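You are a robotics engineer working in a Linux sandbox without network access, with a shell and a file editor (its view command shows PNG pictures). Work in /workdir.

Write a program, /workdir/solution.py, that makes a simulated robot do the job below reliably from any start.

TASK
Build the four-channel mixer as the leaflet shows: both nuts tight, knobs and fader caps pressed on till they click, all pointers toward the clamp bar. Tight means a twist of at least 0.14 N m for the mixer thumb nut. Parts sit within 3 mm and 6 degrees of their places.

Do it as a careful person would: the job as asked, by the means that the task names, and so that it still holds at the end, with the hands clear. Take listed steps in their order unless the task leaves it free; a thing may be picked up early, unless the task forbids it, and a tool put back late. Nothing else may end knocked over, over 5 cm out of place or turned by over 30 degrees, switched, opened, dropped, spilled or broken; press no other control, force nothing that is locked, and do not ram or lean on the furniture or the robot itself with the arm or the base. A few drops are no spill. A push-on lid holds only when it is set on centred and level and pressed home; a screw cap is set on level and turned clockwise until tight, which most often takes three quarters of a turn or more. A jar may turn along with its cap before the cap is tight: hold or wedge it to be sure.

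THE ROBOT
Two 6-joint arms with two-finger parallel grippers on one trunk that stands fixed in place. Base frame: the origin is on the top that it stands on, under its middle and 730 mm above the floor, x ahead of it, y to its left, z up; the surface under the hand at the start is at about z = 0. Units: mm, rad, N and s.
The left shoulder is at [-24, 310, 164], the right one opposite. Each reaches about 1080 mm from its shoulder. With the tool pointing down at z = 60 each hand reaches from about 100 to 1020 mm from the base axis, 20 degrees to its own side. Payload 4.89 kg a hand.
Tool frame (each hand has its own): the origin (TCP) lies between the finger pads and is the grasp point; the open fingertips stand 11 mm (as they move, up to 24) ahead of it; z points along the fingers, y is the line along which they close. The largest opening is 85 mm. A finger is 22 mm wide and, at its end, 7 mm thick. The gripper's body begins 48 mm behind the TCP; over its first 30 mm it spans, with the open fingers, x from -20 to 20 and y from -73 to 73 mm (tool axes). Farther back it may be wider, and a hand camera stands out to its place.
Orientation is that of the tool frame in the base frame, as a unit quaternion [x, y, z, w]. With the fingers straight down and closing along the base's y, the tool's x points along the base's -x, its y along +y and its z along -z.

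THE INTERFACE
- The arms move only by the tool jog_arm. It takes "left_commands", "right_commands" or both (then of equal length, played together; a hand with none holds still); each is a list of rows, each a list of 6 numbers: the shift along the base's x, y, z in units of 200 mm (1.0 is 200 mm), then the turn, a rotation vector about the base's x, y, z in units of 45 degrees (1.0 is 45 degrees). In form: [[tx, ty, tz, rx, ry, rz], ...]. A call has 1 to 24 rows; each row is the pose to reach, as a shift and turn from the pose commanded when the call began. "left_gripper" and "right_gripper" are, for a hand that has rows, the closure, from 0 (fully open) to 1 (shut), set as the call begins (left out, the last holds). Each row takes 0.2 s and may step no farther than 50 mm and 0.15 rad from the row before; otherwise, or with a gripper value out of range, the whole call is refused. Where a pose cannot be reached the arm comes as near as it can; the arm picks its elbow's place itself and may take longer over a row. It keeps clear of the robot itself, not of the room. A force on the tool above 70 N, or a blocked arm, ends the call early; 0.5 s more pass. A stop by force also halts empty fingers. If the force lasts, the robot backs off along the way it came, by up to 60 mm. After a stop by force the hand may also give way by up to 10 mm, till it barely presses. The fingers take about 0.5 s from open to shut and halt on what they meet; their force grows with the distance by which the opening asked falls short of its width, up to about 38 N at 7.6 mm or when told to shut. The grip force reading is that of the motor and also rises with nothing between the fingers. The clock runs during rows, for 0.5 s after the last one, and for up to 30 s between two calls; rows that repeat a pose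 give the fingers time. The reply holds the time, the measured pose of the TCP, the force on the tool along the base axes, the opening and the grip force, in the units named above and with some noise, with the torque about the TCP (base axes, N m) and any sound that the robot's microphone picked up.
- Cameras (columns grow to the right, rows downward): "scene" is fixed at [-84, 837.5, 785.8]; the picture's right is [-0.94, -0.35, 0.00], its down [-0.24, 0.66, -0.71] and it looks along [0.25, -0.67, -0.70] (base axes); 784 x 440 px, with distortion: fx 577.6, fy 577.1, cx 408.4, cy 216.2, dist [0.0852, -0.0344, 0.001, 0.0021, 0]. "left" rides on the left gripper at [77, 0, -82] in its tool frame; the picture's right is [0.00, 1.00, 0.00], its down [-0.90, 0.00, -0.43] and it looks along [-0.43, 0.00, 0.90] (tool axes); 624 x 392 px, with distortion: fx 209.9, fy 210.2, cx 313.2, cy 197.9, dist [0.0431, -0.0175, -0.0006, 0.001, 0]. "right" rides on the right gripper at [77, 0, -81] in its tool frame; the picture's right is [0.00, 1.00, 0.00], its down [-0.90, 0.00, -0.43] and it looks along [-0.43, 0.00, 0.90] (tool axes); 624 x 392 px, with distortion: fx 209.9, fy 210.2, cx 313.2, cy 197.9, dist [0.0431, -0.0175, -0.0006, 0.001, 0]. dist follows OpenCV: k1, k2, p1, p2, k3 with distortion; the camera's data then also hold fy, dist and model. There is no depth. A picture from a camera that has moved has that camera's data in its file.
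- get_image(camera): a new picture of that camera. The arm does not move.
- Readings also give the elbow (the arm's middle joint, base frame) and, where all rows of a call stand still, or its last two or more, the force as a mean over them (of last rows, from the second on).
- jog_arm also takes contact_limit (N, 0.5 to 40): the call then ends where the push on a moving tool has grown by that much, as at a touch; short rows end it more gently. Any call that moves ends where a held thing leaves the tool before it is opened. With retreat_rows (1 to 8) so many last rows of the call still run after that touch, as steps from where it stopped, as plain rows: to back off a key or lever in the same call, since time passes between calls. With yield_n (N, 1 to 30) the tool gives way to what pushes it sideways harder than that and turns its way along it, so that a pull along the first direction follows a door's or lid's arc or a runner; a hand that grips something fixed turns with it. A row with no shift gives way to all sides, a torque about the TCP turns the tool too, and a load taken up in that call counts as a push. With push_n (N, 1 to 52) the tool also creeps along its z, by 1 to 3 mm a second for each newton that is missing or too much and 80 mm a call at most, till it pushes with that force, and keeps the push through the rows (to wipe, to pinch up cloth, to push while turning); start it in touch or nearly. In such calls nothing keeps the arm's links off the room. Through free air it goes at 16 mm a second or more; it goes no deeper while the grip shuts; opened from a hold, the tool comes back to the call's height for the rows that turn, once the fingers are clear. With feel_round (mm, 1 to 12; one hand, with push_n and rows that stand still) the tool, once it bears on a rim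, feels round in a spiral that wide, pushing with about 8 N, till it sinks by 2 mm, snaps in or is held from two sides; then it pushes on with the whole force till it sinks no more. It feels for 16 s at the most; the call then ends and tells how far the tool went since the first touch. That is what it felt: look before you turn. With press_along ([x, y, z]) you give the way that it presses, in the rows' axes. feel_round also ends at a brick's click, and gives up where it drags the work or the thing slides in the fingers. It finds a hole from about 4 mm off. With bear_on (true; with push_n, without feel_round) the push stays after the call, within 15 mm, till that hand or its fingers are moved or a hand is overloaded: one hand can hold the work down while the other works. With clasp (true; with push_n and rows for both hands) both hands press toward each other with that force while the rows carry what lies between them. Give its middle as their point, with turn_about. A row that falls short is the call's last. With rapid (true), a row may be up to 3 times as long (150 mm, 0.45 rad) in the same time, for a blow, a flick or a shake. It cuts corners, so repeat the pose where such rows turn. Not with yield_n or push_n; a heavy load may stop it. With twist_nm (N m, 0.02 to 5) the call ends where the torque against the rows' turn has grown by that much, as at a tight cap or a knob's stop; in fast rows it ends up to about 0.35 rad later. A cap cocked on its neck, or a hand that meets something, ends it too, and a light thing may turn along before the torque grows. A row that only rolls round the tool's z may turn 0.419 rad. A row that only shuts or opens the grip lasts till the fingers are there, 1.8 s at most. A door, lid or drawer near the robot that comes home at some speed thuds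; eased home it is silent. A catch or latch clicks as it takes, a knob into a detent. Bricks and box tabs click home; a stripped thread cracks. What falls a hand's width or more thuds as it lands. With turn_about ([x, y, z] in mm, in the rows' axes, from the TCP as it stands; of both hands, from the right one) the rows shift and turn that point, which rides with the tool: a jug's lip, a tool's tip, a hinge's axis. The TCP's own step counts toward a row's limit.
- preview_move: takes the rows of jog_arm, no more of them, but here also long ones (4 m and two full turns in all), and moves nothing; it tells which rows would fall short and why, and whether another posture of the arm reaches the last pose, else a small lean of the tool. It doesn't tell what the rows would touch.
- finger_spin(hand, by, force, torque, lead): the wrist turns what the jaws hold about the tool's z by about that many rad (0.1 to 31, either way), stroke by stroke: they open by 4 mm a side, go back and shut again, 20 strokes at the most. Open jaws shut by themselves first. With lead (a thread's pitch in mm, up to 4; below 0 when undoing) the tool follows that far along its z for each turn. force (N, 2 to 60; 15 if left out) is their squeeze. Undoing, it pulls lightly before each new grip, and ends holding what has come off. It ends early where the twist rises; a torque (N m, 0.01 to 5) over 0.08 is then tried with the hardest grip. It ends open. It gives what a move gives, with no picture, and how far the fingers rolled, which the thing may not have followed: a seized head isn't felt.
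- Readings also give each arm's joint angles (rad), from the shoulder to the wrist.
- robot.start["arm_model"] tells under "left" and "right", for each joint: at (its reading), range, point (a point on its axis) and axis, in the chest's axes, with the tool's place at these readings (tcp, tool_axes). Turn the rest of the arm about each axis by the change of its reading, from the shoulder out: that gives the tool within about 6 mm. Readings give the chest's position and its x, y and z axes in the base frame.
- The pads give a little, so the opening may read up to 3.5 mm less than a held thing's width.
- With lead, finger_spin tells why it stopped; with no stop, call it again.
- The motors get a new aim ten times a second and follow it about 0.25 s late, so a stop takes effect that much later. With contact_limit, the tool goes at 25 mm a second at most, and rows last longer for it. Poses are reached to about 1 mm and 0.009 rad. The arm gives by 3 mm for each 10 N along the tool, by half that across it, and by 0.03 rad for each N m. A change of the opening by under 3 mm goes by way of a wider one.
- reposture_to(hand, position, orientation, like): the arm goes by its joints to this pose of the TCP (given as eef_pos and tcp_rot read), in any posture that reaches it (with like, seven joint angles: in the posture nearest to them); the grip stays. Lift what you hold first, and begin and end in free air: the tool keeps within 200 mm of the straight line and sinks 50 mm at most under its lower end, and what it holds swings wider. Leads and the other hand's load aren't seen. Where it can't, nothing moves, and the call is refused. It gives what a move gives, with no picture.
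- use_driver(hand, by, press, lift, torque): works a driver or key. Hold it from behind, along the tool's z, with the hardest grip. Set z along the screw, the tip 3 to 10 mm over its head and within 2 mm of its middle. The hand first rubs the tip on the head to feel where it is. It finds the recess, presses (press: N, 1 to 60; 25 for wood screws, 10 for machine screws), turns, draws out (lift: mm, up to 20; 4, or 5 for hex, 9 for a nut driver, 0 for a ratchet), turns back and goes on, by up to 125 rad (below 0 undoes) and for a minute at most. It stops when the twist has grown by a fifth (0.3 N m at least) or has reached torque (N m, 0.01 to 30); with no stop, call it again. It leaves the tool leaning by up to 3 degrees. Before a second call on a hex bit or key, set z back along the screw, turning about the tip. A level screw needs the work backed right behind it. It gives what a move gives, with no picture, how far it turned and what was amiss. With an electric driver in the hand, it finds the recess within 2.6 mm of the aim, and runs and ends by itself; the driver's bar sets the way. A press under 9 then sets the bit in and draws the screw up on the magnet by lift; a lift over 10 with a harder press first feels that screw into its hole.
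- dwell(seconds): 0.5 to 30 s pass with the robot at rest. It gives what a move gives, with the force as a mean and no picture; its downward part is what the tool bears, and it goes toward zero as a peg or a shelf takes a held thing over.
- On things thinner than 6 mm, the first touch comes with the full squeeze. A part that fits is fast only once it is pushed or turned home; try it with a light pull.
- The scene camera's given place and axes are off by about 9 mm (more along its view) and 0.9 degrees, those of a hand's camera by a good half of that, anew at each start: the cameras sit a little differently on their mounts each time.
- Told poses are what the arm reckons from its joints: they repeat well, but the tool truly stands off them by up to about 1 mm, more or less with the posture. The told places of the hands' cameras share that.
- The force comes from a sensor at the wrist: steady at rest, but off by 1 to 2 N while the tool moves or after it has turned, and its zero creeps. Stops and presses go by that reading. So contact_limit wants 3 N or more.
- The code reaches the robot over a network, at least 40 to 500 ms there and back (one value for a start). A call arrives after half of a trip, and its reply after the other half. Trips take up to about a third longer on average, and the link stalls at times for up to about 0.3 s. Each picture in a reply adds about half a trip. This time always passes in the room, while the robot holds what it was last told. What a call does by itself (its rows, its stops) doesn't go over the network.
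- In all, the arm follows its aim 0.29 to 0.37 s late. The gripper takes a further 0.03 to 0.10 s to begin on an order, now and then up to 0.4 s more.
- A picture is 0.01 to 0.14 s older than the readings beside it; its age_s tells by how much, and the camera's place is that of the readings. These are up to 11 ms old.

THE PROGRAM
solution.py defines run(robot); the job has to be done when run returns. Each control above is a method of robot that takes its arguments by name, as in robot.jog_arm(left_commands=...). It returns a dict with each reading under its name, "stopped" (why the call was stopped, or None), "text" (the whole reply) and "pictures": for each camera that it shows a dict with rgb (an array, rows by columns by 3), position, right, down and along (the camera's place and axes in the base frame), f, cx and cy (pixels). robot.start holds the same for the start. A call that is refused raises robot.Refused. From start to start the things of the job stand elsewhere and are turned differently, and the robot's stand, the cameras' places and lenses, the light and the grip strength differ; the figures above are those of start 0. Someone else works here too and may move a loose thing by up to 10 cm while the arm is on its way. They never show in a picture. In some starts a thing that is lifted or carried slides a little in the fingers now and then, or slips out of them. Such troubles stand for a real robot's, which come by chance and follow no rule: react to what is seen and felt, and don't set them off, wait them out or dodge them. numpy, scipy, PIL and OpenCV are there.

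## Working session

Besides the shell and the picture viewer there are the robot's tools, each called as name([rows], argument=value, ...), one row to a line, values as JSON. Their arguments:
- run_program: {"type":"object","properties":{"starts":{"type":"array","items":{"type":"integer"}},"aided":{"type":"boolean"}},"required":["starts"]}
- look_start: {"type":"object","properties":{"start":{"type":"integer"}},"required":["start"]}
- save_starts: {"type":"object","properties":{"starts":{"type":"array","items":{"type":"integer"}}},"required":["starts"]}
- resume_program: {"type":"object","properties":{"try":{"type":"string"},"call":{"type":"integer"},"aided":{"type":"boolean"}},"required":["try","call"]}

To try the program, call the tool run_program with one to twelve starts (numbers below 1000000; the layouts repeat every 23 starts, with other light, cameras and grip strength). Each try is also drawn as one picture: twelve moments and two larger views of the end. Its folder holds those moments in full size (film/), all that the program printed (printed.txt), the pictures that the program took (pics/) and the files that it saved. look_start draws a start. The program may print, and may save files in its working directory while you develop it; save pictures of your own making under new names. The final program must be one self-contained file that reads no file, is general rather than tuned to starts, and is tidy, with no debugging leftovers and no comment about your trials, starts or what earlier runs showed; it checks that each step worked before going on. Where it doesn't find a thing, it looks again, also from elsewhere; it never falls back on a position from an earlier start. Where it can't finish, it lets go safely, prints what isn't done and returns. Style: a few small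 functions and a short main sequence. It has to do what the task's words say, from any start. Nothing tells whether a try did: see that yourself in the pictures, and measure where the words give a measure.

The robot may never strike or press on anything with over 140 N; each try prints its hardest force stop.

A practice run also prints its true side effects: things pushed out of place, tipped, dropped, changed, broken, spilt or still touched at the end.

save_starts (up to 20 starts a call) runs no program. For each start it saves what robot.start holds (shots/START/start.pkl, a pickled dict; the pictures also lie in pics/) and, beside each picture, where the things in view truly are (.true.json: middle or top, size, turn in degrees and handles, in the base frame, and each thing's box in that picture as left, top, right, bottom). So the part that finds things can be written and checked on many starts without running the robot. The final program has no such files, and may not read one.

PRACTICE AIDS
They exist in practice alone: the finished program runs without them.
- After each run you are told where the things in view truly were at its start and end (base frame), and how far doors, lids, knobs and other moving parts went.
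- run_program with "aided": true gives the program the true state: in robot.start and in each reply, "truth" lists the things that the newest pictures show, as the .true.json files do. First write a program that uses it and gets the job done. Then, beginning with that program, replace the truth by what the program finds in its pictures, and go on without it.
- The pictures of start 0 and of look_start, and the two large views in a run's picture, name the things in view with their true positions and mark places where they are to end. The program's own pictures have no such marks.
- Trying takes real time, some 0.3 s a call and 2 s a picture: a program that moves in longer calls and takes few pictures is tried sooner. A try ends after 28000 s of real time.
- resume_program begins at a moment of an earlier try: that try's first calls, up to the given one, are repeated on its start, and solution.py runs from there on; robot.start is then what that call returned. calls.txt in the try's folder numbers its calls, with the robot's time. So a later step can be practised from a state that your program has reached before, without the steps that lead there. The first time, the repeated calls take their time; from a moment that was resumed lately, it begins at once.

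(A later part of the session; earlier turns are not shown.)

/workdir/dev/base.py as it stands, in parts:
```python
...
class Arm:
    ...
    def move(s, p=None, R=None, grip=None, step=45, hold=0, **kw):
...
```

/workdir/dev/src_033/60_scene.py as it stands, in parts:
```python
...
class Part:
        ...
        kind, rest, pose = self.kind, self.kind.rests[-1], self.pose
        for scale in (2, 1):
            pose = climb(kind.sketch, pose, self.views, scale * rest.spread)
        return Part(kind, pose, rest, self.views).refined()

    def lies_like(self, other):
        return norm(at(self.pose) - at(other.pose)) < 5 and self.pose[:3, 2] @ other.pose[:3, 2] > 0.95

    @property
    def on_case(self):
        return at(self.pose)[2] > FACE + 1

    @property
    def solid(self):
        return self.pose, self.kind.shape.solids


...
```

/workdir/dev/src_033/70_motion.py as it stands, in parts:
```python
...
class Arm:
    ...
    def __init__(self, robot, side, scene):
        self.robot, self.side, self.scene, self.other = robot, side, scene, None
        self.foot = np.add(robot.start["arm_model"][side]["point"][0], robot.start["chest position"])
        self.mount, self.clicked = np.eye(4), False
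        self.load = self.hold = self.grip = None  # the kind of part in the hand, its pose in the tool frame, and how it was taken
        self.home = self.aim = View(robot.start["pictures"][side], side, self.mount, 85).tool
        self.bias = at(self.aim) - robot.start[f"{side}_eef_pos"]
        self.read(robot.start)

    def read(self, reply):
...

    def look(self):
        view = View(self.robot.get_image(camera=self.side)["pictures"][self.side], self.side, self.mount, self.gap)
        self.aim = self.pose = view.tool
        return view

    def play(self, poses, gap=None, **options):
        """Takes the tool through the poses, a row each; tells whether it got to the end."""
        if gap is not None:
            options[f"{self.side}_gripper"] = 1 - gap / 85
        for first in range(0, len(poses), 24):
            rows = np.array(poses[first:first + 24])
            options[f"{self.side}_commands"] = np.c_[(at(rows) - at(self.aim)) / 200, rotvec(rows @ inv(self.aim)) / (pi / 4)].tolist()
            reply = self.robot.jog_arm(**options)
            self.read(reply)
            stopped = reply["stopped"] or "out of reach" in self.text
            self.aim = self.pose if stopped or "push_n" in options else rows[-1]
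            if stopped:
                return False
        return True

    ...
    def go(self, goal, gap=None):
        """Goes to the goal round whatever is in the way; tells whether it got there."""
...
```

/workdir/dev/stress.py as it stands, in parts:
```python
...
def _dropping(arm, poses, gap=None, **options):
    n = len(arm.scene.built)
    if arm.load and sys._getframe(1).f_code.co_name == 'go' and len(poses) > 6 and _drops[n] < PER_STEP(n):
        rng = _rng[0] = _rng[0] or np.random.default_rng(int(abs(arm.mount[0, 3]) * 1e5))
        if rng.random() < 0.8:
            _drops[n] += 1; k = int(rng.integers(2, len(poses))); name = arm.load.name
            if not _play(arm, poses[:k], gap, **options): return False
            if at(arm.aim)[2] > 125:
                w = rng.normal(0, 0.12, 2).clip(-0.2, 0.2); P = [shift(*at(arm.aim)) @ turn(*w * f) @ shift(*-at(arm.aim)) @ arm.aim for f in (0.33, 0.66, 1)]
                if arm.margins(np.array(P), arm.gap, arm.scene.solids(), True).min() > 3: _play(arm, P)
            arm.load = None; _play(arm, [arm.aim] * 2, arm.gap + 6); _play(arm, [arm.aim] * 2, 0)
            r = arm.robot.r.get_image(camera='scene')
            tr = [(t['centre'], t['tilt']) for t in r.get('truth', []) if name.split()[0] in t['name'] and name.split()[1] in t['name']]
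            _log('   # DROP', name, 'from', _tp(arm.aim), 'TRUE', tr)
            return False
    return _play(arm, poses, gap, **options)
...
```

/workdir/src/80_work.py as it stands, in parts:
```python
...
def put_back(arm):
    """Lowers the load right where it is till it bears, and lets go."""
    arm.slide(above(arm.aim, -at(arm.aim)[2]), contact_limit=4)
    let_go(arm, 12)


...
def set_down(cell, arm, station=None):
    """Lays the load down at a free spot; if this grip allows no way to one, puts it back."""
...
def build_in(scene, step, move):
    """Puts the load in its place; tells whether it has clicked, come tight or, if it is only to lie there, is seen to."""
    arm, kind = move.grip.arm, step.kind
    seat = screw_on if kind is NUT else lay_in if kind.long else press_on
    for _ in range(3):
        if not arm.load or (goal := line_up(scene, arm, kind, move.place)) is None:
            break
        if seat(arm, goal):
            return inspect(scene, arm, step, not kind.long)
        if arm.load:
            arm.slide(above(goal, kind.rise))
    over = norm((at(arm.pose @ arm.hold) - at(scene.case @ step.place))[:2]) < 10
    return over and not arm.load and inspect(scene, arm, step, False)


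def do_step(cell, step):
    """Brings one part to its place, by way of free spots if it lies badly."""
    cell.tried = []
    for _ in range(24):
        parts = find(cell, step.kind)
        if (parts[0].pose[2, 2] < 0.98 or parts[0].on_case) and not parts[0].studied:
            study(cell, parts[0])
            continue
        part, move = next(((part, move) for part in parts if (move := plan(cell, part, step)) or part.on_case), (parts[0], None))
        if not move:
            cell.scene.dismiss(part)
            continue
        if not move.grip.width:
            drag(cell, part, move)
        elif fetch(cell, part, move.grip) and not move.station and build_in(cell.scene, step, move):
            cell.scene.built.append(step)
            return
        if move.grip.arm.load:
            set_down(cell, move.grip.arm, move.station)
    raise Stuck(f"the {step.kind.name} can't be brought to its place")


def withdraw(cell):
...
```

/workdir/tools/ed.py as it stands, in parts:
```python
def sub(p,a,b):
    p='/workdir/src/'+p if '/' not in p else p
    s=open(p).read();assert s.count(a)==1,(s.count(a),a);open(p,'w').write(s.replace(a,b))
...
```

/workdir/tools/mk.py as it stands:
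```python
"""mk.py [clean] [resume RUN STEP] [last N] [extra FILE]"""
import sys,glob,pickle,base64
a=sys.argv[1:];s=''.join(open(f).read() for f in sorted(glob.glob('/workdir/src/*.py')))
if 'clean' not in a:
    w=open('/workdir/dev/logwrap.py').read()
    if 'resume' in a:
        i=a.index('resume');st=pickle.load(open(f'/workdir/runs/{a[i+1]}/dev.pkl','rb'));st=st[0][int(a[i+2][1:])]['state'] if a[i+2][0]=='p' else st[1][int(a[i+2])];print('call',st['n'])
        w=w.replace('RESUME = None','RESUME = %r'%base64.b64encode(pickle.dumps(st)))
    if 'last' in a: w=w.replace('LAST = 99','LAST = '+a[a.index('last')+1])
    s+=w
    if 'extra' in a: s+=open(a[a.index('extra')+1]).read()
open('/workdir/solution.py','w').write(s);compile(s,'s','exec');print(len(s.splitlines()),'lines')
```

```bash
cd /workdir && grep -h -A14 "# line_up \[25[3-9]" runs/025_start12/log.txt | cut -c1-230 | head -60
```

```text
   # line_up [258.3 90.4 83.6 y-1 t4] 
379 830s r press_on>lower contact_limit=4 n=2 [258.2 91.4 85.0 y-1 t4] gap 12.0 F [-0.4, 0.8, 2.7] Tz 0.0 stopped in row 2 (right hand): the force on the tool changed by as much as was asked; the commanded pose now lies on the row
380 832s r press_on push_n=20 n=4 [258.1 91.4 83.7 y-1 t4] gap 12.0 F [-5.6, -0.8, 18.9] Tz 0.0 heard: snap
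   # press_on OK 
381 834s r inspect>let_go g=18.0 n=2 [258.1 91.4 83.7 y-1 t4] gap 17.6 F [0.3, 0.4, 0.5] Tz 0.01 
382 835s r inspect>let_go n=2 [259.3 90.5 112.3 y-1 t4] gap 17.6 F [0.3, -0.1, -0.2] Tz -0.02 
383 PIC right inspect
   # follow_case True 293.3 33.4 -1.66 
   # seen_at_place fader cap [259.3 91.1 61.9 y-2 t0] s0.70 E(0.3 0.1 -0.1 y-0.8 T0) PLACE E(-0.0 0.5 0.1 y-0.7 T0) 
   # build_in OK 
=== STEP 16 fader cap call 383 t 834.9
   # plan fader cap [283.5 -344.4 16.0 y-87 t0] s0.62 E(far) right w12 o24 c1.4 [283.5 -344.3 39.8 y-87 t15] -> [315.1 -163.1 16.1 y-86 t0] 
384 840s r fetch>come_down>go g=24.0 n=11 [283.6 -344.1 76.5 y-87 t15] gap 23.5 F [4.6, 1.1, -3.7] Tz -0.12 
385 PIC right fetch>come_down
   # admit fader cap [284.9 -344.3 16.0 y-88 t0] s0.59 E(far) 
--
   # line_up [257.3 55.1 85.1 y1 t0] 
404 868s r press_on>lower contact_limit=4 n=2 [257.4 54.7 92.4 y1 t0] gap 12.0 F [1.1, -0.3, 0.3] Tz 0.0 stopped in row 2 (right hand): the force on the tool changed by as much as was asked; the commanded pose now lies on the row'
405 870s r press_on>lower push_n=9 n=5 [257.5 55.0 92.3 y1 t0] gap 12.0 F [-0.3, -2.0, 9.3] Tz -0.01 
406 874s r press_on>lower push_n=9 feel_round=3 n=5 [257.9 54.2 84.0 y1 t1] gap 12.0 F [0.7, -0.5, -0.5] Tz 0.0 the right tool went since the first touch: [0.5, -1.1, -8.3] | heard: snap | stopped in row 5 (right hand): it sank an
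   # press_on OK 
407 875s r inspect>let_go g=18.0 n=2 [257.9 54.2 84.0 y1 t1] gap 17.6 F [0.2, -1.4, -0.9] Tz 0.01 
408 877s r inspect>let_go n=2 [257.7 53.7 120.4 y1 t1] gap 17.6 F [0.0, -0.4, -1.4] Tz -0.01 
409 PIC right inspect
   # follow_case True 293.1 33.6 -1.72 
   # seen_at_place fader cap [257.5 54.2 62.4 y1 t0] s0.69 E(far) PLACE E(far) 
   # build_in OK 
=== STEP 17 fader cap call 409 t 876.7
   # plan fader cap [142.1 -304.4 7.0 y-136 t0] s0.59 E(far) right w12 o24 c2.2 [147.2 -299.6 31.2 y-136 t30] -> [154.0 -151.7 6.6 y-86 t0] 
410 882s r fetch>come_down>go g=24.0 n=12 [147.0 -299.2 67.1 y-136 t30] gap 23.5 F [5.6, -0.9, -4.4] Tz -0.31 
411 PIC right fetch>come_down
--
   # line_up [256.6 16.8 85.1 y0 t0] 
430 911s r press_on>lower contact_limit=4 n=2 [257.0 16.1 91.5 y0 t0] gap 12.0 F [0.2, 0.3, 0.3] Tz -0.01 stopped in row 2 (right hand): the force on the tool changed by as much as was asked; the commanded pose now lies on the row
431 913s r press_on>lower push_n=9 n=5 [257.5 16.1 84.5 y0 t0] gap 12.0 F [0.0, -2.6, 9.1] Tz 0.0 heard: snap
   # press_on OK 
432 914s r inspect>let_go g=18.0 n=2 [257.5 16.1 84.5 y0 t0] gap 17.6 F [0.6, -0.7, 0.1] Tz 0.0 
433 916s r inspect>let_go n=2 [256.3 15.9 117.6 y0 t0] gap 17.6 F [1.1, -0.3, -0.4] Tz 0.0 
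434 PIC right inspect
   # follow_case True 293.1 33.3 -1.81 
   # seen_at_place fader cap [257.2 16.0 61.0 y-0 t0] s0.72 E(far) PLACE E(far) 
   # build_in OK 
=== STEP 18 fader cap call 434 t 915.7
   # plan fader cap [452.3 19.0 7.0 y-17 t0] s0.50 E(far) right w20 o32 c2.6 [450.5 13.1 29.7 y73 t30] -> [337.8 -176.4 16.1 y0 t0] 
435 921s r fetch>come_down>go g=32.0 n=9 [451.2 13.4 65.7 y73 t30] gap 31.6 F [-2.2, -0.3, 4.2] Tz -0.17 
436 PIC right fetch>come_down
   # admit fader cap [453.4 19.3 7.0 y-15 t0] s0.59 E(far) 
--
   # line_up [255.2 -21.6 85.1 y177 t0] 
455 949s r press_on>lower contact_limit=4 n=2 [255.8 -20.7 92.4 y177 t0] gap 12.0 F [0.3, 1.0, 1.3] Tz -0.02 stopped in row 2 (right hand): the force on the tool changed by as much as was asked; the commanded pose now lies on the 
456 951s r press_on>lower push_n=9 n=5 [255.9 -20.8 92.1 y177 t0] gap 12.0 F [-0.2, 0.5, 8.2] Tz -0.02 
457 955s r press_on>lower push_n=9 feel_round=3 n=5 [255.0 -22.2 84.3 y177 t0] gap 12.0 F [-0.1, 0.5, 0.4] Tz 0.0 the right tool went since the first touch: [-1.3, -1.6, -7.9] | heard: snap | stopped in row 5 (right hand): it sank
   # press_on OK 
458 956s r inspect>let_go g=18.0 n=2 [255.0 -22.2 84.3 y177 t0] gap 17.6 F [-0.1, 0.4, 0.0] Tz 0.01 
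459 957s r inspect>let_go n=2 [254.6 -22.5 120.1 y177 t0] gap 17.6 F [0.2, 1.3, -0.2] Tz -0.02 
460 PIC right inspect
   # follow_case True 292.7 33.3 -1.80 
   # seen_at_place fader cap [254.9 -22.6 61.5 y-3 t0] s0.68 E(far) PLACE E(far) 
   # build_in OK 
461 961s r withdraw>go n=11 [330.7 -367.5 249.9 y0 t0] gap 17.6 F [4.6, 1.8, -5.1] Tz 0.05 
```

```bash
cd /workdir && sed 's/rng.random() < 0.8:/rng.random() < (0.6 if n in (4, 5, 6) else 0.25):/' dev/stress.py > dev/stress2.py && cat >> dev/stress2.py <<'E'
_seen = seen_at_place
def seen_at_place(scene, step, views):
    part = _seen(scene, step, views)
    return part if len(views) > 1 else None
E
python tools/mk.py extra dev/stress2.py
```

```text
1667 lines
```

run_program(starts=[26,35,27,36], aided=true)

```text
start 26: the program ran to its end; ended at 1302 s after 616 calls; force stops 0; side effects: none; picture: runs/034_start26/film.png
truly, at the start (base frame, mm): red channel strip middle [293.0, 331.0, 35.0], turned -88.0 degrees; yellow channel strip middle [462.0, -36.0, 26.0], turned 173.0 degrees; green channel strip middle [208.0, 479.0, 26.0], turned 75.0 degrees; blue channel strip middle [293.0, 263.0, 35.0], turned -92.0 degrees; clamp bar middle [144.0, -285.0, 11.0], turned 168.0 degrees; mixer thumb nut middle [362.0, -436.0, 7.0], turned -176.0 degrees; mixer thumb nut middle [411.0, -149.0, 7.0], turned -16.0 degrees; red mixer knob middle [438.0, -208.0, 9.0], turned 160.0 degrees; red mixer knob middle [322.0, -227.0, 18.0], turned -121.0 degrees; yellow mixer knob middle [475.0, -223.0, 9.0], turned -32.0 degrees; yellow mixer knob middle [95.0, -91.0, 9.0], turned -89.0 degrees; green mixer knob middle [395.0, -348.0, 18.0], turned 98.0 degrees; green mixer knob middle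 [289.0, -405.0, 9.0], turned 72.0 degrees; blue mixer knob middle [174.0, -164.0, 9.0], turned 125.0 degrees; blue mixer knob middle [141.0, 114.0, 9.0], turned -129.0 degrees; fader cap middle [125.0, -233.0, 7.0], turned -82.0 degrees
truly, at the end (base frame, mm): red channel strip middle [292.0, 93.0, 46.0], turned -91.0 degrees; yellow channel strip middle [292.0, 54.0, 46.0], turned -90.0 degrees; green channel strip middle [291.0, 16.0, 46.0], turned -90.0 degrees; blue channel strip middle [291.0, -22.0, 46.0], turned -90.0 degrees; clamp bar middle [352.0, 34.0, 59.0], turned -91.0 degrees; mixer thumb nut middle [350.0, -61.0, 71.0], turned 158.0 degrees; mixer thumb nut middle [352.0, 131.0, 71.0], turned -50.0 degrees; red mixer knob middle [291.0, 93.0, 63.0], turned -91.0 degrees; red mixer knob middle [324.0, 92.0, 63.0], turned -91.0 degrees; yellow mixer knob middle [291.0, 54.0, 63.0], turned -90.0 degrees; yellow mixer knob middle [324.0, 54.0, 63.0], turned -88.0 degrees; green mixer knob middle [323.0, 16.0, 63.0], turned -90.0 degrees; green mixer knob middle [290.0, 16.0, 63.0], turned -91.0 degrees; blue mixer knob middle [323.0, -22.0, 63.0], turned -91.0 degrees; blue mixer knob middle [290.0, -22.0, 63.0], turned -90.0 degrees; fader cap middle [256.0, 93.0, 62.0], turned -91.0 degrees
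The green strip has slipped out of the left hand.
The green strip has slipped out of the right hand.
The green strip has slipped out of the right hand.
The mixer is built.
calls 611 clock 1302.0 cpu 212 MB 443

start 35: the program ran to its end; ended at 1845 s after 807 calls; force stops 0; side effects: none; picture: runs/034_start35/film.png
truly, at the start (base frame, mm): red channel strip middle [293.0, 331.0, 35.0], turned -88.0 degrees; yellow channel strip middle [293.0, 195.0, 35.0], turned -91.0 degrees; green channel strip middle [331.0, 528.0, 26.0], turned 145.0 degrees; blue channel strip middle [178.0, 267.0, 33.0], turned -82.0 degrees; clamp bar middle [217.0, -230.0, 14.0], turned -90.0 degrees; mixer thumb nut middle [388.0, -234.0, 16.0], turned -178.0 degrees; mixer thumb nut middle [444.0, -102.0, 7.0], turned -109.0 degrees; red mixer knob middle [471.0, -265.0, 9.0], turned 149.0 degrees; red mixer knob middle [431.0, -212.0, 9.0], turned -57.0 degrees; yellow mixer knob middle [108.0, 64.0, 9.0], turned -92.0 degrees; yellow mixer knob middle [477.0, -308.0, 9.0], turned -174.0 degrees; green mixer knob middle [452.0, -21.0, 9.0], turned 37.0 degrees; green mixer knob middle [490.0, -52.0, 9.0], turned -43.0 degrees; blue mixer knob middle [441.0, -351.0, 9.0], turned -50.0 degrees; blue mixer knob middle [132.0, -181.0, 9.0], turned 113.0 degrees; fader cap middle [428.0, -423.0, 7.0], turned -14.0 degrees
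truly, at the end (base frame, mm): red channel strip middle [293.0, 89.0, 46.0], turned -90.0 degrees; yellow channel strip middle [293.0, 51.0, 46.0], turned -90.0 degrees; green channel strip middle [293.0, 13.0, 46.0], turned -90.0 degrees; blue channel strip middle [292.0, -25.0, 46.0], turned -90.0 degrees; clamp bar middle [352.0, 31.0, 59.0], turned -90.0 degrees; mixer thumb nut middle [353.0, 128.0, 71.0], turned 147.0 degrees; mixer thumb nut middle [353.0, -64.0, 71.0], turned -145.0 degrees; red mixer knob middle [325.0, 89.0, 63.0], turned -88.0 degrees; red mixer knob middle [292.0, 89.0, 63.0], turned -90.0 degrees; yellow mixer knob middle [292.0, 51.0, 63.0], turned -89.0 degrees; yellow mixer knob middle [325.0, 51.0, 63.0], turned -90.0 degrees; green mixer knob middle [325.0, 13.0, 63.0], turned -90.0 degrees; green mixer knob middle [292.0, 13.0, 63.0], turned -91.0 degrees; blue mixer knob middle [291.0, -25.0, 63.0], turned -90.0 degrees; blue mixer knob middle [324.0, -25.0, 63.0], turned -89.0 degrees; fader cap middle [257.0, 13.0, 62.0], turned -88.0 degrees
truly, parts that move: sliding door slides from 0 (shut) to 970 (open) mm: 970 at the start, 970 to 970 on the way, 970 at the end
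The yellow knob has slipped out of the left hand.
The fader cap has slipped out of the right hand.
The fader cap has slipped out of the right hand.
The mixer is built.
calls 799 clock 1845.3 cpu 517 MB 328

start 27: the program ran to its end; ended at 525 s after 190 calls; force stops 0; side effects: mix strip red is still touched; picture: runs/034_start27/film.png
truly, at the start (base frame, mm): red channel strip middle [219.0, 344.0, 35.0], turned 103.0 degrees; yellow channel strip middle [450.0, -67.0, 26.0], turned 29.0 degrees; green channel strip middle [235.0, 469.0, 31.0], turned 155.0 degrees; blue channel strip middle [293.0, 263.0, 35.0], turned -92.0 degrees; clamp bar middle [217.0, -230.0, 14.0], turned -90.0 degrees; mixer thumb nut middle [88.0, -73.0, 7.0], turned 161.0 degrees; mixer thumb nut middle [462.0, -245.0, 7.0], turned 94.0 degrees; red mixer knob middle [102.0, -119.0, 9.0], turned -172.0 degrees; red mixer knob middle [469.0, -163.0, 9.0], turned 155.0 degrees; yellow mixer knob middle [163.0, 132.0, 9.0], turned 76.0 degrees; yellow mixer knob middle [180.0, -121.0, 9.0], turned -175.0 degrees; green mixer knob middle [264.0, -229.0, 18.0], turned 20.0 degrees; green mixer knob middle [168.0, -17.0, 9.0], turned 21.0 degrees; blue mixer knob middle [386.0, -289.0, 18.0], turned -151.0 degrees; blue mixer knob middle [345.0, -244.0, 18.0], turned -169.0 degrees; fader cap middle [178.0, -52.0, 11.0], turned -74.0 degrees
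truly, at the end (base frame, mm): red channel strip middle [345.0, 432.0, 212.0], turned 106.0 degrees; yellow channel strip middle [450.0, -67.0, 26.0], turned 29.0 degrees; green channel strip middle [182.0, 504.0, 18.0], turned 164.0 degrees; blue channel strip middle [293.0, 263.0, 35.0], turned -92.0 degrees; clamp bar middle [217.0, -230.0, 14.0], turned -90.0 degrees; mixer thumb nut middle [88.0, -73.0, 7.0], turned 161.0 degrees; mixer thumb nut middle [462.0, -245.0, 7.0], turned 94.0 degrees; red mixer knob middle [102.0, -119.0, 9.0], turned -172.0 degrees; red mixer knob middle [469.0, -163.0, 9.0], turned 155.0 degrees; yellow mixer knob middle [163.0, 132.0, 9.0], turned 76.0 degrees; yellow mixer knob middle [180.0, -121.0, 9.0], turned -175.0 degrees; green mixer knob middle [264.0, -229.0, 18.0], turned 20.0 degrees; green mixer knob middle [168.0, -17.0, 9.0], turned 21.0 degrees; blue mixer knob middle [386.0, -289.0, 18.0], turned -151.0 degrees; blue mixer knob middle [345.0, -244.0, 18.0], turned -169.0 degrees; fader cap middle [178.0, -53.0, 11.0], turned -72.0 degrees
Stopped: no loose red strip is in sight.
Not done: red strip, yellow strip, green strip, blue strip, clamp bar, thumb nut, thumb nut, red knob, red knob, yellow knob, yellow knob, green knob, green knob, blue knob, blue knob, fader cap, fader cap, fader cap, fader cap.
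calls 189 clock 525.1 cpu 315 MB 566

start 36: the program ran to its end; ended at 1508 s after 800 calls; force stops 0; side effects: none; picture: runs/034_start36/film.png
truly, at the start (base frame, mm): red channel strip middle [293.0, 331.0, 35.0], turned -88.0 degrees; yellow channel strip middle [293.0, 195.0, 35.0], turned -91.0 degrees; green channel strip middle [300.0, 465.0, 31.0], turned 0.0 degrees; blue channel strip middle [293.0, 263.0, 35.0], turned -92.0 degrees; clamp bar middle [217.0, -230.0, 14.0], turned -90.0 degrees; mixer thumb nut middle [105.0, -145.0, 7.0], turned -156.0 degrees; mixer thumb nut middle [449.0, -167.0, 7.0], turned -147.0 degrees; red mixer knob middle [492.0, -356.0, 9.0], turned 92.0 degrees; red mixer knob middle [187.0, -418.0, 9.0], turned 90.0 degrees; yellow mixer knob middle [476.0, -18.0, 9.0], turned 95.0 degrees; yellow mixer knob middle [404.0, -246.0, 9.0], turned -158.0 degrees; green mixer knob middle [353.0, -209.0, 18.0], turned -91.0 degrees; green mixer knob middle [115.0, -14.0, 9.0], turned 10.0 degrees; blue mixer knob middle [209.0, -464.0, 9.0], turned -149.0 degrees; blue mixer knob middle [360.0, -313.0, 18.0], turned -140.0 degrees; fader cap middle [435.0, -412.0, 7.0], turned 132.0 degrees
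truly, at the end (base frame, mm): red channel strip middle [290.0, 89.0, 46.0], turned -90.0 degrees; yellow channel strip middle [291.0, 51.0, 46.0], turned -89.0 degrees; green channel strip middle [290.0, 13.0, 46.0], turned -90.0 degrees; blue channel strip middle [291.0, -25.0, 46.0], turned -90.0 degrees; clamp bar middle [350.0, 32.0, 59.0], turned -90.0 degrees; mixer thumb nut middle [351.0, 128.0, 71.0], turned 174.0 degrees; mixer thumb nut middle [351.0, -64.0, 71.0], turned -170.0 degrees; red mixer knob middle [322.0, 89.0, 63.0], turned -91.0 degrees; red mixer knob middle [289.0, 89.0, 63.0], turned -91.0 degrees; yellow mixer knob middle [290.0, 51.0, 63.0], turned -88.0 degrees; yellow mixer knob middle [323.0, 51.0, 63.0], turned -90.0 degrees; green mixer knob middle [289.0, 13.0, 63.0], turned -90.0 degrees; green mixer knob middle [322.0, 13.0, 63.0], turned -90.0 degrees; blue mixer knob middle [290.0, -25.0, 63.0], turned -90.0 degrees; blue mixer knob middle [323.0, -25.0, 63.0], turned -89.0 degrees; fader cap middle [255.0, 51.0, 62.0], turned 93.0 degrees
The mixer is built.
calls 793 clock 1508.0 cpu 304 MB 455
```

```bash
cd /workdir; awk '/=== STEP 0/{f=1} f' runs/034_start27/log.txt | cut -c1-200 | head -32; tail -4 runs/034_start27/log.txt | cut -c1-200; echo; grep -h -B3 -A4 "left the tool" runs/034_start26/log.txt runs/034_start35/log.txt | cut -c1-210 | head -70
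```

```text
=== STEP 0 red strip call 39 t 53.7
   # plan red strip [218.5 343.8 43.0 y-167 t0] s0.68 E(-0.5 -0.2 0.0 y-0.4 T0) left w37 o49 c1.9 [226.3 343.2 55.9 y10 t31] -> [304.6 -236.6 42.8 y-100 t0] (9s cpu)
40 86s l fetch>come_down>go g=49.0 n=5 [227.5 339.2 91.5 y10 t31] gap 48.6 F [-1.4, -1.1, 0.7] Tz -0.08 
41 PIC left fetch>come_down
   # admit red strip [218.2 343.5 43.0 y-168 t0] s0.73 E(-0.8 -0.5 0.0 y-0.6 T0) 
   # review red strip [218.5 343.8 43.0 y-167 t0] s0.68 E(-0.5 -0.2 0.0 y-0.4 T0) -> True missing [] (3s cpu)
42 90s l fetch>come_down n=1 [226.8 340.3 77.9 y10 t31] gap 48.6 F [-1.9, -1.0, 0.9] Tz -0.06 
43 92s l fetch contact_limit=8 n=2 [226.8 342.4 56.0 y10 t31] gap 48.6 F [0.5, 0.3, 0.2] Tz 0.03 
44 94s l fetch g=0.0 n=1 [226.2 342.3 56.7 y10 t31] gap 37.1 F [0.8, 0.4, 0.0] Tz 0.02 
45 95s l fetch n=2 [226.8 342.4 92.2 y10 t31] gap 37.1 F [0.0, 0.5, -1.2] Tz 0.02 
   # fetch OK (4s cpu)
46 100s l set_down>go n=12 [294.2 -54.6 119.1 y57 t27] gap 37.1 F [-1.6, 0.7, 1.4] Tz 0.1 
47 102s l set_down>go g=43.1 n=2 [294.4 -54.6 119.1 y57 t27] gap 43.0 F [-1.7, 0.4, 2.4] Tz 0.09 
48 103s l set_down>go g=0.0 n=2 [294.4 -54.6 119.0 y57 t27] gap 5.9 F [-1.5, 0.6, 2.2] Tz 0.08 
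   # DROP red strip from [293.9 -54.3 119.4 y57 t27] TRUE [([290.0, -56.0, 80.0], 0)]
49 105s l find>go g=0.0 n=3 [294.6 -54.4 159.8 y57 t0] gap 5.9 F [-1.3, 0.4, 1.6] Tz -0.02 
50 PIC left find
51 117s l find>go g=0.0 n=14 [294.5 -54.3 159.6 y178 t0] gap 5.9 F [6.5, 2.4, -7.3] Tz -0.05 
52 PIC left find
53 131s l find>go g=0.0 n=8 [294.3 -54.3 159.6 y-64 t0] gap 5.9 F [4.5, 1.8, -4.3] Tz -0.04 
54 PIC left find
55 140s l find>go g=0.0 n=3 [344.2 -31.2 177.2 y-60 t0] gap 5.9 F [3.4, 1.9, -4.8] Tz -0.02 
56 PIC left find
57 147s l find>go g=0.0 n=4 [339.1 83.0 152.5 y-60 t0] gap 5.9 F [4.1, 1.5, -4.3] Tz -0.03 
58 PIC left find
59 160s l find>go g=0.0 n=2 [338.7 61.2 147.9 y-60 t0] gap 5.9 F [4.0, 1.9, -4.2] Tz -0.03 
60 PIC left find
61 168s l find>go>go g=0.0 n=8 [330.8 432.2 250.3 y-0 t0] gap 5.9 F [1.3, 1.2, -0.9] Tz -0.02 
62 171s r find>go g=0.0 n=7 [189.7 -130.0 191.8 y-0 t15] gap 0.0 F [0.5, 1.3, 0.1] Tz 0.05 
63 PIC right find
64 174s r find>go g=0.0 n=6 [430.0 -37.9 191.6 y0 t0] gap 0.0 F [-0.6, 0.2, -1.1] Tz 0.0 
65 PIC right find
186 517s r find>go>go g=0.0 n=9 [331.2 -368.9 252.2 y0 t0] gap 0.0 F [0.6, -0.3, -1.1] Tz 0.02 
187 519s l find>go g=0.0 n=7 [368.6 133.8 153.9 y0 t0] gap 5.9 F [-0.8, 2.4, -0.3] Tz 0.02 
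188 PIC left find
189 525s l withdraw>go n=7 [331.3 432.6 250.0 y0 t0] gap 5.9 F [1.1, 1.0, -1.0] Tz -0.01 

92 222s l fetch g=0.0 n=1 [215.8 477.0 49.2 y-15 t30] gap 36.7 F [0.3, -0.3, 0.2] Tz -0.04 
93 224s l fetch n=2 [215.6 476.8 84.7 y-15 t30] gap 36.7 F [0.7, -0.2, -0.8] Tz -0.03 
   # fetch OK 
94 228s l set_down>go n=24 [249.9 354.9 149.7 y4 t24] gap 0.0 F [0.0, 0.6, -1.4] Tz -0.03 stopped in row 9 (left hand): the held thing left the tool; the commanded pose is now the measured one
   # route NONE [250.1 355.3 149.8 y4 t24] -> [250.1 355.3 160.0 y4 t0] 
95 231s l find>go g=0.0 n=9 [249.9 358.0 159.6 y124 t1] gap 0.0 F [0.7, -4.6, -5.0] Tz -0.06 
96 PIC left find
97 236s l find>go g=0.0 n=17 [250.3 355.7 160.0 y-117 t0] gap 0.0 F [-0.2, 1.7, 0.1] Tz -0.03 
--
136 332s r fetch>come_down n=1 [292.6 -146.0 83.1 y7 t0] gap 49.3 F [-4.5, 0.1, 5.4] Tz 0.03 
137 334s r fetch contact_limit=8 n=2 [292.7 -146.7 61.3 y7 t0] gap 49.3 F [-0.4, -0.2, 0.2] Tz -0.01 
138 336s r fetch g=0.0 n=1 [292.7 -146.6 61.4 y7 t0] gap 36.7 F [-0.2, -0.4, 0.1] Tz -0.02 
139 338s r fetch n=2 [292.8 -146.4 97.3 y7 t0] gap 0.0 F [-0.1, -0.4, -1.1] Tz -0.05 stopped in row 2 (right hand): the held thing left the tool; the commanded pose is now the measured one
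140 340s r fetch g=49.0 n=2 [292.8 -146.4 97.3 y7 t0] gap 48.8 F [-0.3, -0.4, -1.0] Tz -0.04 
141 341s r fetch n=1 [292.8 -146.3 96.2 y7 t0] gap 48.8 F [0.1, -0.1, -0.6] Tz -0.02 
   # fetch FAILED 
142 342s r find>go g=0.0 n=3 [293.4 -146.0 160.4 y7 t0] gap 0.0 F [-0.2, -0.1, -1.1] Tz -0.02 
--
146 351s r fetch>come_down n=1 [292.3 -143.6 82.1 y-172 t0] gap 49.5 F [-4.3, 0.6, 3.7] Tz 0.11 
147 353s r fetch contact_limit=8 n=2 [292.5 -143.3 60.5 y-172 t0] gap 49.5 F [0.3, 0.1, 0.1] Tz -0.02 
148 355s r fetch g=0.0 n=1 [292.5 -143.4 60.6 y-172 t0] gap 37.2 F [0.0, -0.3, 0.1] Tz -0.02 
149 357s r fetch n=2 [292.2 -143.5 96.9 y-172 t0] gap 0.0 F [0.2, -0.4, -0.2] Tz -0.02 stopped in row 2 (right hand): the held thing left the tool; the commanded pose is now the measured one
150 359s r fetch g=49.0 n=2 [292.2 -143.5 96.8 y-172 t0] gap 49.3 F [0.2, -0.2, -0.2] Tz -0.03 
151 360s r fetch n=1 [292.9 -142.9 96.6 y-172 t0] gap 49.3 F [0.1, 0.0, -0.4] Tz -0.02 
   # fetch FAILED 
152 362s r find>go g=0.0 n=3 [293.0 -142.9 159.8 y-172 t0] gap 0.0 F [0.2, 0.1, -0.7] Tz -0.03 
--
193 436s r screw_on>run_down g=31.0 n=16 [355.0 -62.6 90.7 y-168 t1] gap 30.7 F [4.3, -2.2, 0.2] Tz -0.01 
194 440s r screw_on>run_down g=19.0 n=16 [353.8 -62.9 89.5 y-130 t0] gap 21.1 F [-9.4, 1.6, -1.8] Tz 0.05 
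195 444s r screw_on>run_down g=31.0 n=16 [355.1 -62.7 90.3 y-168 t0] gap 30.7 F [4.5, -2.4, 0.3] Tz -0.02 
196 449s r screw_on>run_down g=19.0 n=16 [354.5 -62.1 89.1 y-79 t0] gap 21.8 F [-6.4, 3.3, -1.6] Tz 0.06 stopped in row 16 (right hand): the held thing left the tool; the commanded pose is now the measured one
197 454s r screw_on>run_down g=31.0 n=16 [353.4 -64.3 91.4 y-165 t0] gap 31.4 F [4.4, -2.8, 0.6] Tz -0.01 
198 458s r screw_on>run_down g=19.0 n=16 [353.4 -64.4 91.9 y-126 t0] gap 21.5 F [-7.9, 5.0, -2.0] Tz 0.06 
199 478s r screw_on>twist hand=right by=4 force=35 torque=0.2 lead=0.8 [353.0 -64.5 91.8 y49 t0] gap 32.9 F [0.9, -0.4, -0.1] Tz 0.01 fingers rolled: 0.017 | strokes: 2 | stopped: the twist at the wrist rose to
200 486s r screw_on>twist hand=right by=1 force=35 torque=0.34 lead=0.8 [352.5 -64.2 92.2 y-9 t0] gap 32.9 F [-1.9, 1.1, -0.8] Tz 0.03 fingers rolled: 0.995 | strokes: 1
--
342 832s l fetch g=0.0 n=1 [150.4 171.8 31.1 y49 t30] gap 15.2 F [-0.3, -0.4, 0.5] Tz 0.01 
343 834s l fetch n=2 [150.2 171.7 66.9 y49 t30] gap 15.2 F [0.4, -0.2, -0.1] Tz 0.02 
   # fetch OK 
344 837s l set_down>go n=24 [232.0 231.8 60.0 y-15 t41] gap 0.0 F [-1.1, 2.5, -0.1] Tz -0.04 stopped in row 13 (left hand): the held thing left the tool; the commanded pose is now the measured one
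345 839s l find>go g=0.0 n=4 [231.6 231.6 159.6 y-15 t0] gap 0.0 F [-1.9, 2.2, 0.1] Tz 0.09 
346 PIC left find
   # admit yellow knob [211.2 247.5 16.8 y45 t90] s0.48 E(1.2 -0.5 -0.2 y0.0 T90) 
347 844s l study>go g=0.0 n=4 [247.8 149.8 98.2 y0 t26] gap 0.0 F [-0.7, 2.1, 0.1] Tz -0.05 
--
593 1332s r fetch g=0.0 n=1 [452.5 17.0 31.8 y-15 t9] gap 11.8 F [-1.4, -0.2, 3.1] Tz -0.01 
594 1333s r fetch n=2 [452.9 16.9 66.8 y-15 t9] gap 11.8 F [-0.5, 0.3, -1.0] Tz -0.02 
   # fetch OK 
595 1335s r set_down>go n=10 [394.5 -86.0 98.4 y-7 t9] gap 0.0 F [0.1, -0.2, -0.5] Tz 0.0 heard: thud | stopped in row 8 (right hand): the held thing left the tool; the commanded pose is now the measured one
596 1337s r find>go g=0.0 n=3 [394.8 -85.8 159.5 y-7 t0] gap 0.0 F [-0.1, 0.2, -1.3] Tz -0.02 
597 PIC right find
   # admit fader cap [382.9 77.3 16.0 y-63 t0] s0.61 E(far) 
   # plan fader cap [382.9 77.3 16.0 y-63 t0] s0.61 E(far) NOPLAN (6s cpu)
--
630 1415s r fetch g=0.0 n=1 [147.5 -298.6 31.1 y-134 t30] gap 12.6 F [0.2, 0.1, 0.2] Tz 0.01 
631 1416s r fetch n=2 [147.5 -298.6 67.7 y-134 t30] gap 12.6 F [0.2, 0.2, -0.4] Tz 0.01 
   # fetch OK 
632 1421s r set_down>go n=19 [229.3 -197.5 61.2 y-39 t29] gap 0.0 F [3.7, -3.1, 1.5] Tz 0.0 stopped in row 19 (right hand): the held thing left the tool; the commanded pose is now the measured one
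633 1422s r find>go g=0.0 n=3 [229.3 -198.0 159.2 y-39 t0] gap 0.0 F [3.2, -3.9, 2.4] Tz -0.01 
634 PIC right find
   # admit fader cap [210.6 -224.5 16.0 y117 t0] s0.61 E(far) 
   # plan fader cap [210.6 -224.5 16.0 y117 t0] s0.61 E(far) right w12 o24 c1.0 [210.5 -224.3 39.8 y-63 t15] -> [296.8 -149.2 16.1 y101 t0] 
```

```bash
cd /workdir && cp -r src dev/src_034 && cat > /tmp/e.py <<'E'
exec(open('tools/ed.py').read())
sub('70_motion.py','''        self.mount, self.clicked = np.eye(4), False
''','''        self.mount, self.clicked, self.shut = np.eye(4), False, False
''')
sub('70_motion.py','''    def look(self):
''','''    @property
    def holding(self):
        """Whether something is between the fingers: the load, or a part that has slipped and been caught again."""
        return self.shut and self.gap > 1.2

    def look(self):
''')
sub('70_motion.py','''            options[f"{self.side}_gripper"] = 1 - gap / 85
''','''            options[f"{self.side}_gripper"], self.shut = 1 - gap / 85, gap == 0
''')
sub('80_work.py','''            set_down(cell, move.grip.arm, move.station)
    raise''','''            set_down(cell, move.grip.arm, move.station)
        if move.grip.arm.holding:
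            put_back(move.grip.arm)
    raise''')
sub('80_work.py','''            if arm.load:
                put_back(arm)
''','''            if arm.holding:
                put_back(arm)
''')
sub('80_work.py','"""Lowers the load right where it is till it bears, and lets go."""','"""Lowers what the hand holds right where it is till it bears, and lets go."""')
E
python /tmp/e.py; awk '/=== STEP 15/{f=1} f' runs/034_start35/log.txt | grep -E "STEP|# (plan|DROP)|FAILED|drag" | cut -c1-190; python tools/drops.py 034 | cut -c1-170; cat runs/03[0-4]*/log.txt runs/02[45]*/log.txt | grep -E " g=0.0 " | grep -v "fetch g=0" | grep -oE "gap [0-9.-]+" | sort | uniq -c | sort -k3 -n | head -30
```

```text
=== STEP 15 fader cap call 544 t 1253.8
   # plan fader cap [284.4 -344.1 16.0 y-88 t0] s0.60 E(far) right w12 o24 c1.2 [284.3 -343.9 39.8 y-88 t15] -> [314.4 -162.0 16.2 y-86 t0] 
   # plan fader cap [314.2 -162.2 16.2 y-85 t1] s1.00 E(far) right w12 o24 c0.4 [314.4 -162.1 39.2 y-85 t1] -> place 
   # DROP fader cap from [255.5 89.4 104.1 y0 t0] TRUE [([428.0, -423.0, 7.0], 0), ([454.0, 20.0, 7.0], 0), ([256.0, 89.0, 63.0], 0)]
   # line_up FAILED 
   # build_in FAILED 
   # plan fader cap [256.1 89.5 62.4 y3 t0] s0.69 E(far) right w12 o24 c0.5 [256.1 89.5 85.4 y3 t0] -> place 
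=== STEP 16 fader cap call 588 t 1320.9
   # plan fader cap [452.0 20.6 7.0 y-16 t0] s0.55 E(-2.0 0.6 0.0 y-0.7 T0) right w12 o24 c2.8 [451.0 17.2 30.3 y-16 t9] -> [337.1 -175.3 16.2 y0 t0] 
   # plan fader cap [382.9 77.3 16.0 y-63 t0] s0.61 E(far) NOPLAN (6s cpu)
   # plan fader cap [428.5 -421.4 7.0 y-104 t0] s0.53 E(0.5 1.6 -0.0 y0.0 T0) right w20 o32 c1.5 [428.4 -421.3 30.6 y-14 t15] -> [314.4 -162.0 16.2 y-86 t0] 
   # plan fader cap [314.9 -162.1 16.2 y-87 t0] s1.00 E(-0.1 -0.1 -19.8 y0.2 T1) right w12 o24 c0.5 [314.9 -162.1 39.2 y93 t0] -> place 
   # DROP fader cap from [256.5 50.9 165.0 y-180 t7] TRUE [([265.0, -56.0, 60.0], 90), ([257.0, 89.0, 62.0], 0), ([142.0, -304.0, 7.0], 0)]
   # line_up FAILED 
   # build_in FAILED 
   # plan fader cap [382.9 77.3 16.0 y-63 t0] s0.61 E(far) NOPLAN (7s cpu)
   # plan fader cap [142.1 -303.5 7.0 y45 t0] s0.53 E(far) right w12 o24 c2.3 [147.1 -298.6 31.2 y-135 t30] -> [237.6 -198.1 16.1 y144 t0] 
   # plan fader cap [210.6 -224.5 16.0 y117 t0] s0.61 E(far) right w12 o24 c1.0 [210.5 -224.3 39.8 y-63 t15] -> [296.8 -149.2 16.1 y101 t0] 
   # plan fader cap [296.9 -149.1 16.1 y102 t1] s1.00 E(-0.1 -0.1 -19.9 y0.6 T0) right w12 o24 c0.4 [297.2 -149.1 39.1 y-78 t1] -> place 
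=== STEP 17 fader cap call 662 t 1465.1
   # plan fader cap [382.9 77.3 16.0 y-63 t0] s0.61 E(far) NOPLAN (6s cpu)
   # plan fader cap [-27.0 -48.2 9.8 y-81 t90] s0.46 E(far) NOPLAN (10s cpu)
   # plan fader cap [265.1 -55.6 59.8 y28 t90] s0.63 E(0.1 0.4 -0.2 y0.0 T90) right w20 o32 c3.7 [274.3 -72.6 77.9 y-62 t60] -> [264.4 -190.0 16.1 y58 t0] (3s cpu)
   # plan fader cap [263.7 -189.7 16.1 y59 t1] s1.00 E(-0.3 0.3 -20.9 y0.9 T0) right w12 o24 c0.5 [263.8 -189.4 39.1 y59 t1] -> place 
=== STEP 18 fader cap call 697 t 1554.4
   # plan fader cap [384.6 77.9 16.0 y-62 t0] s0.45 E(far) right w0 o0 c6.1 [384.6 72.2 48.1 y-0 t29] -> [436.6 47.9 16.0 y-62 t0] (6s cpu)
709 1607s l drag>come_down>go>go g=0.0 n=13 [329.6 431.6 249.9 y0 t0] gap 0.0 F [-2.3, -0.7, 0.5] Tz 0.08 
710 1610s r drag>come_down>go g=0.0 n=10 [384.7 51.9 83.8 y-0 t29] gap 0.0 F [0.2, -1.6, 1.9] Tz -0.01 
711 PIC right drag>come_down
712 1612s r drag>come_down n=1 [384.5 60.9 70.3 y-0 t28] gap 0.0 F [0.2, -1.5, 2.1] Tz 0.0 
713 1614s r drag contact_limit=4 n=2 [384.9 74.2 46.1 y-0 t28] gap 0.0 F [-0.2, -0.4, 0.3] Tz -0.01 stopped in row 2 (right hand): the force on the tool changed by as much as was asked; the 
714 1618s r drag push_n=8 n=12 [437.1 50.8 33.0 y-0 t28] gap 0.0 F [-0.9, 0.5, 0.1] Tz -0.06 
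715 1619s r drag g=50.0 n=3 [436.9 26.0 79.2 y-0 t28] gap 49.6 F [-0.1, 0.3, -0.3] Tz -0.01 
716 PIC right drag
   # plan fader cap [385.5 78.9 16.0 y106 t0] s0.56 E(far) left w0 o0 c2.9 [390.0 78.9 49.7 y-0 t14] -> [415.5 26.9 16.0 y106 t0] (10s cpu)
717 1633s r drag>come_down>go>go g=0.0 n=10 [329.2 -367.1 250.2 y-0 t0] gap 0.0 F [-0.2, 1.9, -2.2] Tz 0.0 
718 1637s l drag>come_down>go g=0.0 n=9 [390.4 78.1 86.2 y0 t14] gap 0.0 F [-2.0, 0.4, 0.0] Tz 0.05 
719 PIC left drag>come_down
720 1639s l drag>come_down n=1 [389.7 78.5 71.1 y-0 t14] gap 0.0 F [-1.3, -0.2, 1.1] Tz 0.09 
721 1641s l drag contact_limit=4 n=2 [390.1 78.0 49.3 y0 t14] gap 0.0 F [-0.6, 0.6, 0.5] Tz -0.03 stopped in row 2 (left hand): the force on the tool changed by as much as was asked; the com
722 1644s l drag push_n=8 n=12 [422.0 26.3 39.3 y0 t14] gap 0.0 F [-0.7, 0.7, -0.6] Tz -0.01 
723 1646s l drag g=50.0 n=3 [422.3 26.0 85.7 y0 t14] gap 50.3 F [-0.1, 0.2, -0.9] Tz -0.01 
724 PIC left drag
   # plan fader cap [385.8 78.6 16.0 y113 t0] s0.58 E(0.8 0.6 0.0 y-1.1 T0) right w0 o0 c2.9 [385.8 79.3 48.7 y-0 t14] -> [415.8 26.7 16.0 y113 t0] (10s cpu)
725 1660s l drag>come_down>go>go g=0.0 n=12 [329.8 431.6 249.4 y-0 t0] gap 0.0 F [-0.9, -0.1, -0.2] Tz 0.05 
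726 1663s r drag>come_down>go g=0.0 n=10 [384.7 70.5 84.8 y0 t14] gap 0.0 F [-0.7, 0.7, -0.9] Tz -0.05 
727 PIC right drag>come_down
728 1665s r drag>come_down n=1 [386.1 73.5 70.6 y0 t14] gap 0.0 F [-0.6, 0.8, -1.5] Tz -0.03 
729 1667s r drag contact_limit=4 n=2 [386.0 79.8 47.3 y0 t14] gap 0.0 F [-0.1, -0.3, 0.8] Tz 0.01 stopped in row 2 (right hand): the force on the tool changed by as much as was asked; the co
730 1670s r drag push_n=8 n=12 [415.9 31.4 34.6 y0 t14] gap 0.0 F [0.2, 0.7, -0.4] Tz 0.02 
731 1672s r drag g=50.0 n=3 [416.6 19.0 80.8 y0 t14] gap 50.0 F [0.0, 0.2, -0.1] Tz 0.02 
732 PIC right drag
   # plan fader cap [391.1 63.8 18.8 y26 t90] s0.43 E(far) left w12 o24 c3.6 [393.8 65.1 41.8 y26 t0] -> [277.2 221.3 18.6 y61 t90] (4s cpu)
   # plan fader cap [275.2 220.3 18.8 y-29 t90] s0.44 E(far) left w12 o24 c1.1 [269.9 223.2 41.8 y-29 t0] -> [277.2 221.3 18.6 y61 t90] (5s cpu)
   # fetch FAILED 
   # plan fader cap [275.7 221.0 18.8 y-29 t90] s0.42 E(far) left w12 o24 c0.8 [281.0 218.1 41.8 y-29 t0] -> [277.2 221.3 18.6 y61 t90] (5s cpu)
   # DROP fader cap from [281.4 220.1 73.8 y-6 t0] TRUE [([257.0, 13.0, 62.0], 0)]
   # plan fader cap [276.0 219.6 18.8 y176 t90] s0.55 E(far) left w0 o0 c1.5 [276.0 219.6 53.4 y-0 t0] -> [250.0 204.6 18.8 y176 t90] (63s cpu)
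776 1806s l drag>come_down>go g=0.0 n=8 [275.4 218.5 88.7 y0 t0] gap 0.0 F [0.3, -1.6, 0.2] Tz -0.02 
777 PIC left drag>come_down
778 1808s l drag>come_down n=1 [276.3 219.4 75.8 y-0 t0] gap 0.0 F [0.6, -1.6, 0.5] Tz 0.0 
779 1810s l drag contact_limit=4 n=2 [276.3 219.2 53.2 y-0 t0] gap 0.0 F [0.3, 0.0, 0.6] Tz 0.0 stopped in row 2 (left hand): the force on the tool changed by as much as was asked; the comma
780 1813s l drag push_n=8 n=12 [250.6 203.4 54.1 y-0 t0] gap 0.0 F [-1.4, -1.1, 5.4] Tz -0.04 
781 1815s l drag g=50.0 n=3 [250.0 204.6 98.3 y-0 t0] gap 50.0 F [0.0, -0.1, -0.8] Tz -0.03 
782 PIC left drag
   # plan fader cap [258.6 222.2 16.0 y171 t0] s0.49 E(far) left w12 o24 c0.4 [258.6 222.2 39.0 y-9 t0] -> place 
034_start26
   red knob looks 1 study 0 plans 1 fail ['line_up', 'build_in']  [377.6 -210.6 17.5 y-104 t0] 0.58 E(0.6 -0.6 -0.5 y6.0 T0) right w15.2
   green knob looks 1 study 0 plans 1 fail ['line_up', 'build_in']  [395.3 -348.6 17.5 y-172 t0] 0.61 E(-0.7 -1.6 -0.5 y-0.4 T0) right w15.2
   green knob looks 2 study 2 plans 3 fail ['line_up', 'build_in', 'fetch']  [266.4 -41.4 61.8 y-90 t90] 0.58 E(0.4 -0.4 -0.2 y0.0 T90) left w15.2
   blue knob looks 1 study 0 plans 1 fail ['line_up', 'build_in']  [173.9 -164.7 8.5 y-143 t0] 0.69 E(-0.1 -0.7 -0.5 y1.7 T0) right w15.2
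   fader cap looks 1 study 0 plans 1 fail   [297.9 -243.4 16.0 y36 t0] 0.55 E(-0.1 -0.4 0.0 y-0.8 T0) right w12
034_start27
   red strip looks 61 study 3 plans 0 fail      # DROP red strip from [293.9 -54.3 119.4 y57 t27] TRUE [([290.0, -56.0, 80.0], 0)]
034_start35
   yellow strip looks 1 study 2 plans 3 fail ['line_up', 'build_in', 'fetch']  [304.8 146.1 77.5 y-21 t91] 0.58 E(0.2 0.2 -0.4 y0.0 T90) left w8
   clamp bar looks 0 study 0 plans 0 fail ['line_up']     # DROP clamp bar from [353.7 32.7 109.3 y-90 t0] TRUE [([352.0, 31.0, 59.0], 0)]
   yellow knob looks 1 study 0 plans 2 fail ['line_up', 'build_in']  [477.7 -307.1 8.5 y-92 t0] 0.59 E(0.7 0.9 -0.5 y-7.7 T0) right w15.2
   yellow knob looks 1 study 4 plans 6 fail ['line_up', 'build_in', 'fetch', 'fetch', 'fetch']  [278.8 124.7 62.2 y-6 t180] 0.59 E(0.8 0.7 -0.8 y0.0 T180) left w15.2
   blue knob looks 1 study 2 plans 1 fail ['line_up', 'build_in']  [277.3 -52.0 62.5 y-46 t0] 0.75 E(-0.7 1.0 -0.5 y0.6 T0) right w15.2
   fader cap looks 0 study 2 plans 1 fail ['line_up', 'build_in']  [256.1 89.5 62.4 y3 t0] 0.69 E(far) right w12
   fader cap looks 2 study 0 plans 4 fail ['line_up', 'build_in']  [382.9 77.3 16.0 y-63 t0] 0.61 E(far) NOPLAN (7s
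   fader cap looks 1 study 2 plans 2 fail   [276.0 219.6 18.8 y176 t90] 0.55 E(far) left w0
034_start36
   green strip looks 1 study 2 plans 1 fail ['line_up', 'build_in']  [296.2 21.1 82.7 y-1 t18] 0.63 E(-0.9 0.7 0.1 y0.7 T20) left w37
   blue strip looks 68 study 3 plans 3 fail ['line_up', 'build_in', 'fetch']  [270.4 -44.6 64.0 y-8 t105] 0.56 E(-0.7 0.2 -0.9 y0.0 T107) left w8
   clamp bar looks 1 study 2 plans 1 fail ['line_up', 'build_in']  [301.4 -173.5 37.8 y-163 t12] 0.54 E(-0.6 0.5 -0.2 y-0.6 T13) right w16
   red knob looks 1 study 0 plans 2 fail   [492.0 -355.8 8.5 y174 t0] 0.60 E(0.0 0.2 -0.5 y-8.2 T0) right w15.2
   green knob looks 1 study 2 plans 2 fail ['line_up', 'build_in']  [291.4 1.5 62.5 y17 t0] 0.62 E(-0.6 0.5 -0.5 y-2.5 T0) right w15.2
   blue knob looks 1 study 0 plans 1 fail   [359.6 -312.3 17.5 y-50 t0] 0.62 E(-0.4 0.7 -0.5 y0.5 T0) right w15.2
   fader cap looks 1 study 2 plans 1 fail ['line_up', 'build_in']  [308.2 -55.3 61.0 y25 t0] 0.63 E(-0.8 0.7 -0.0 y0.0 T0) right w12
   2331 gap 0.0
     47 gap 5.9
```

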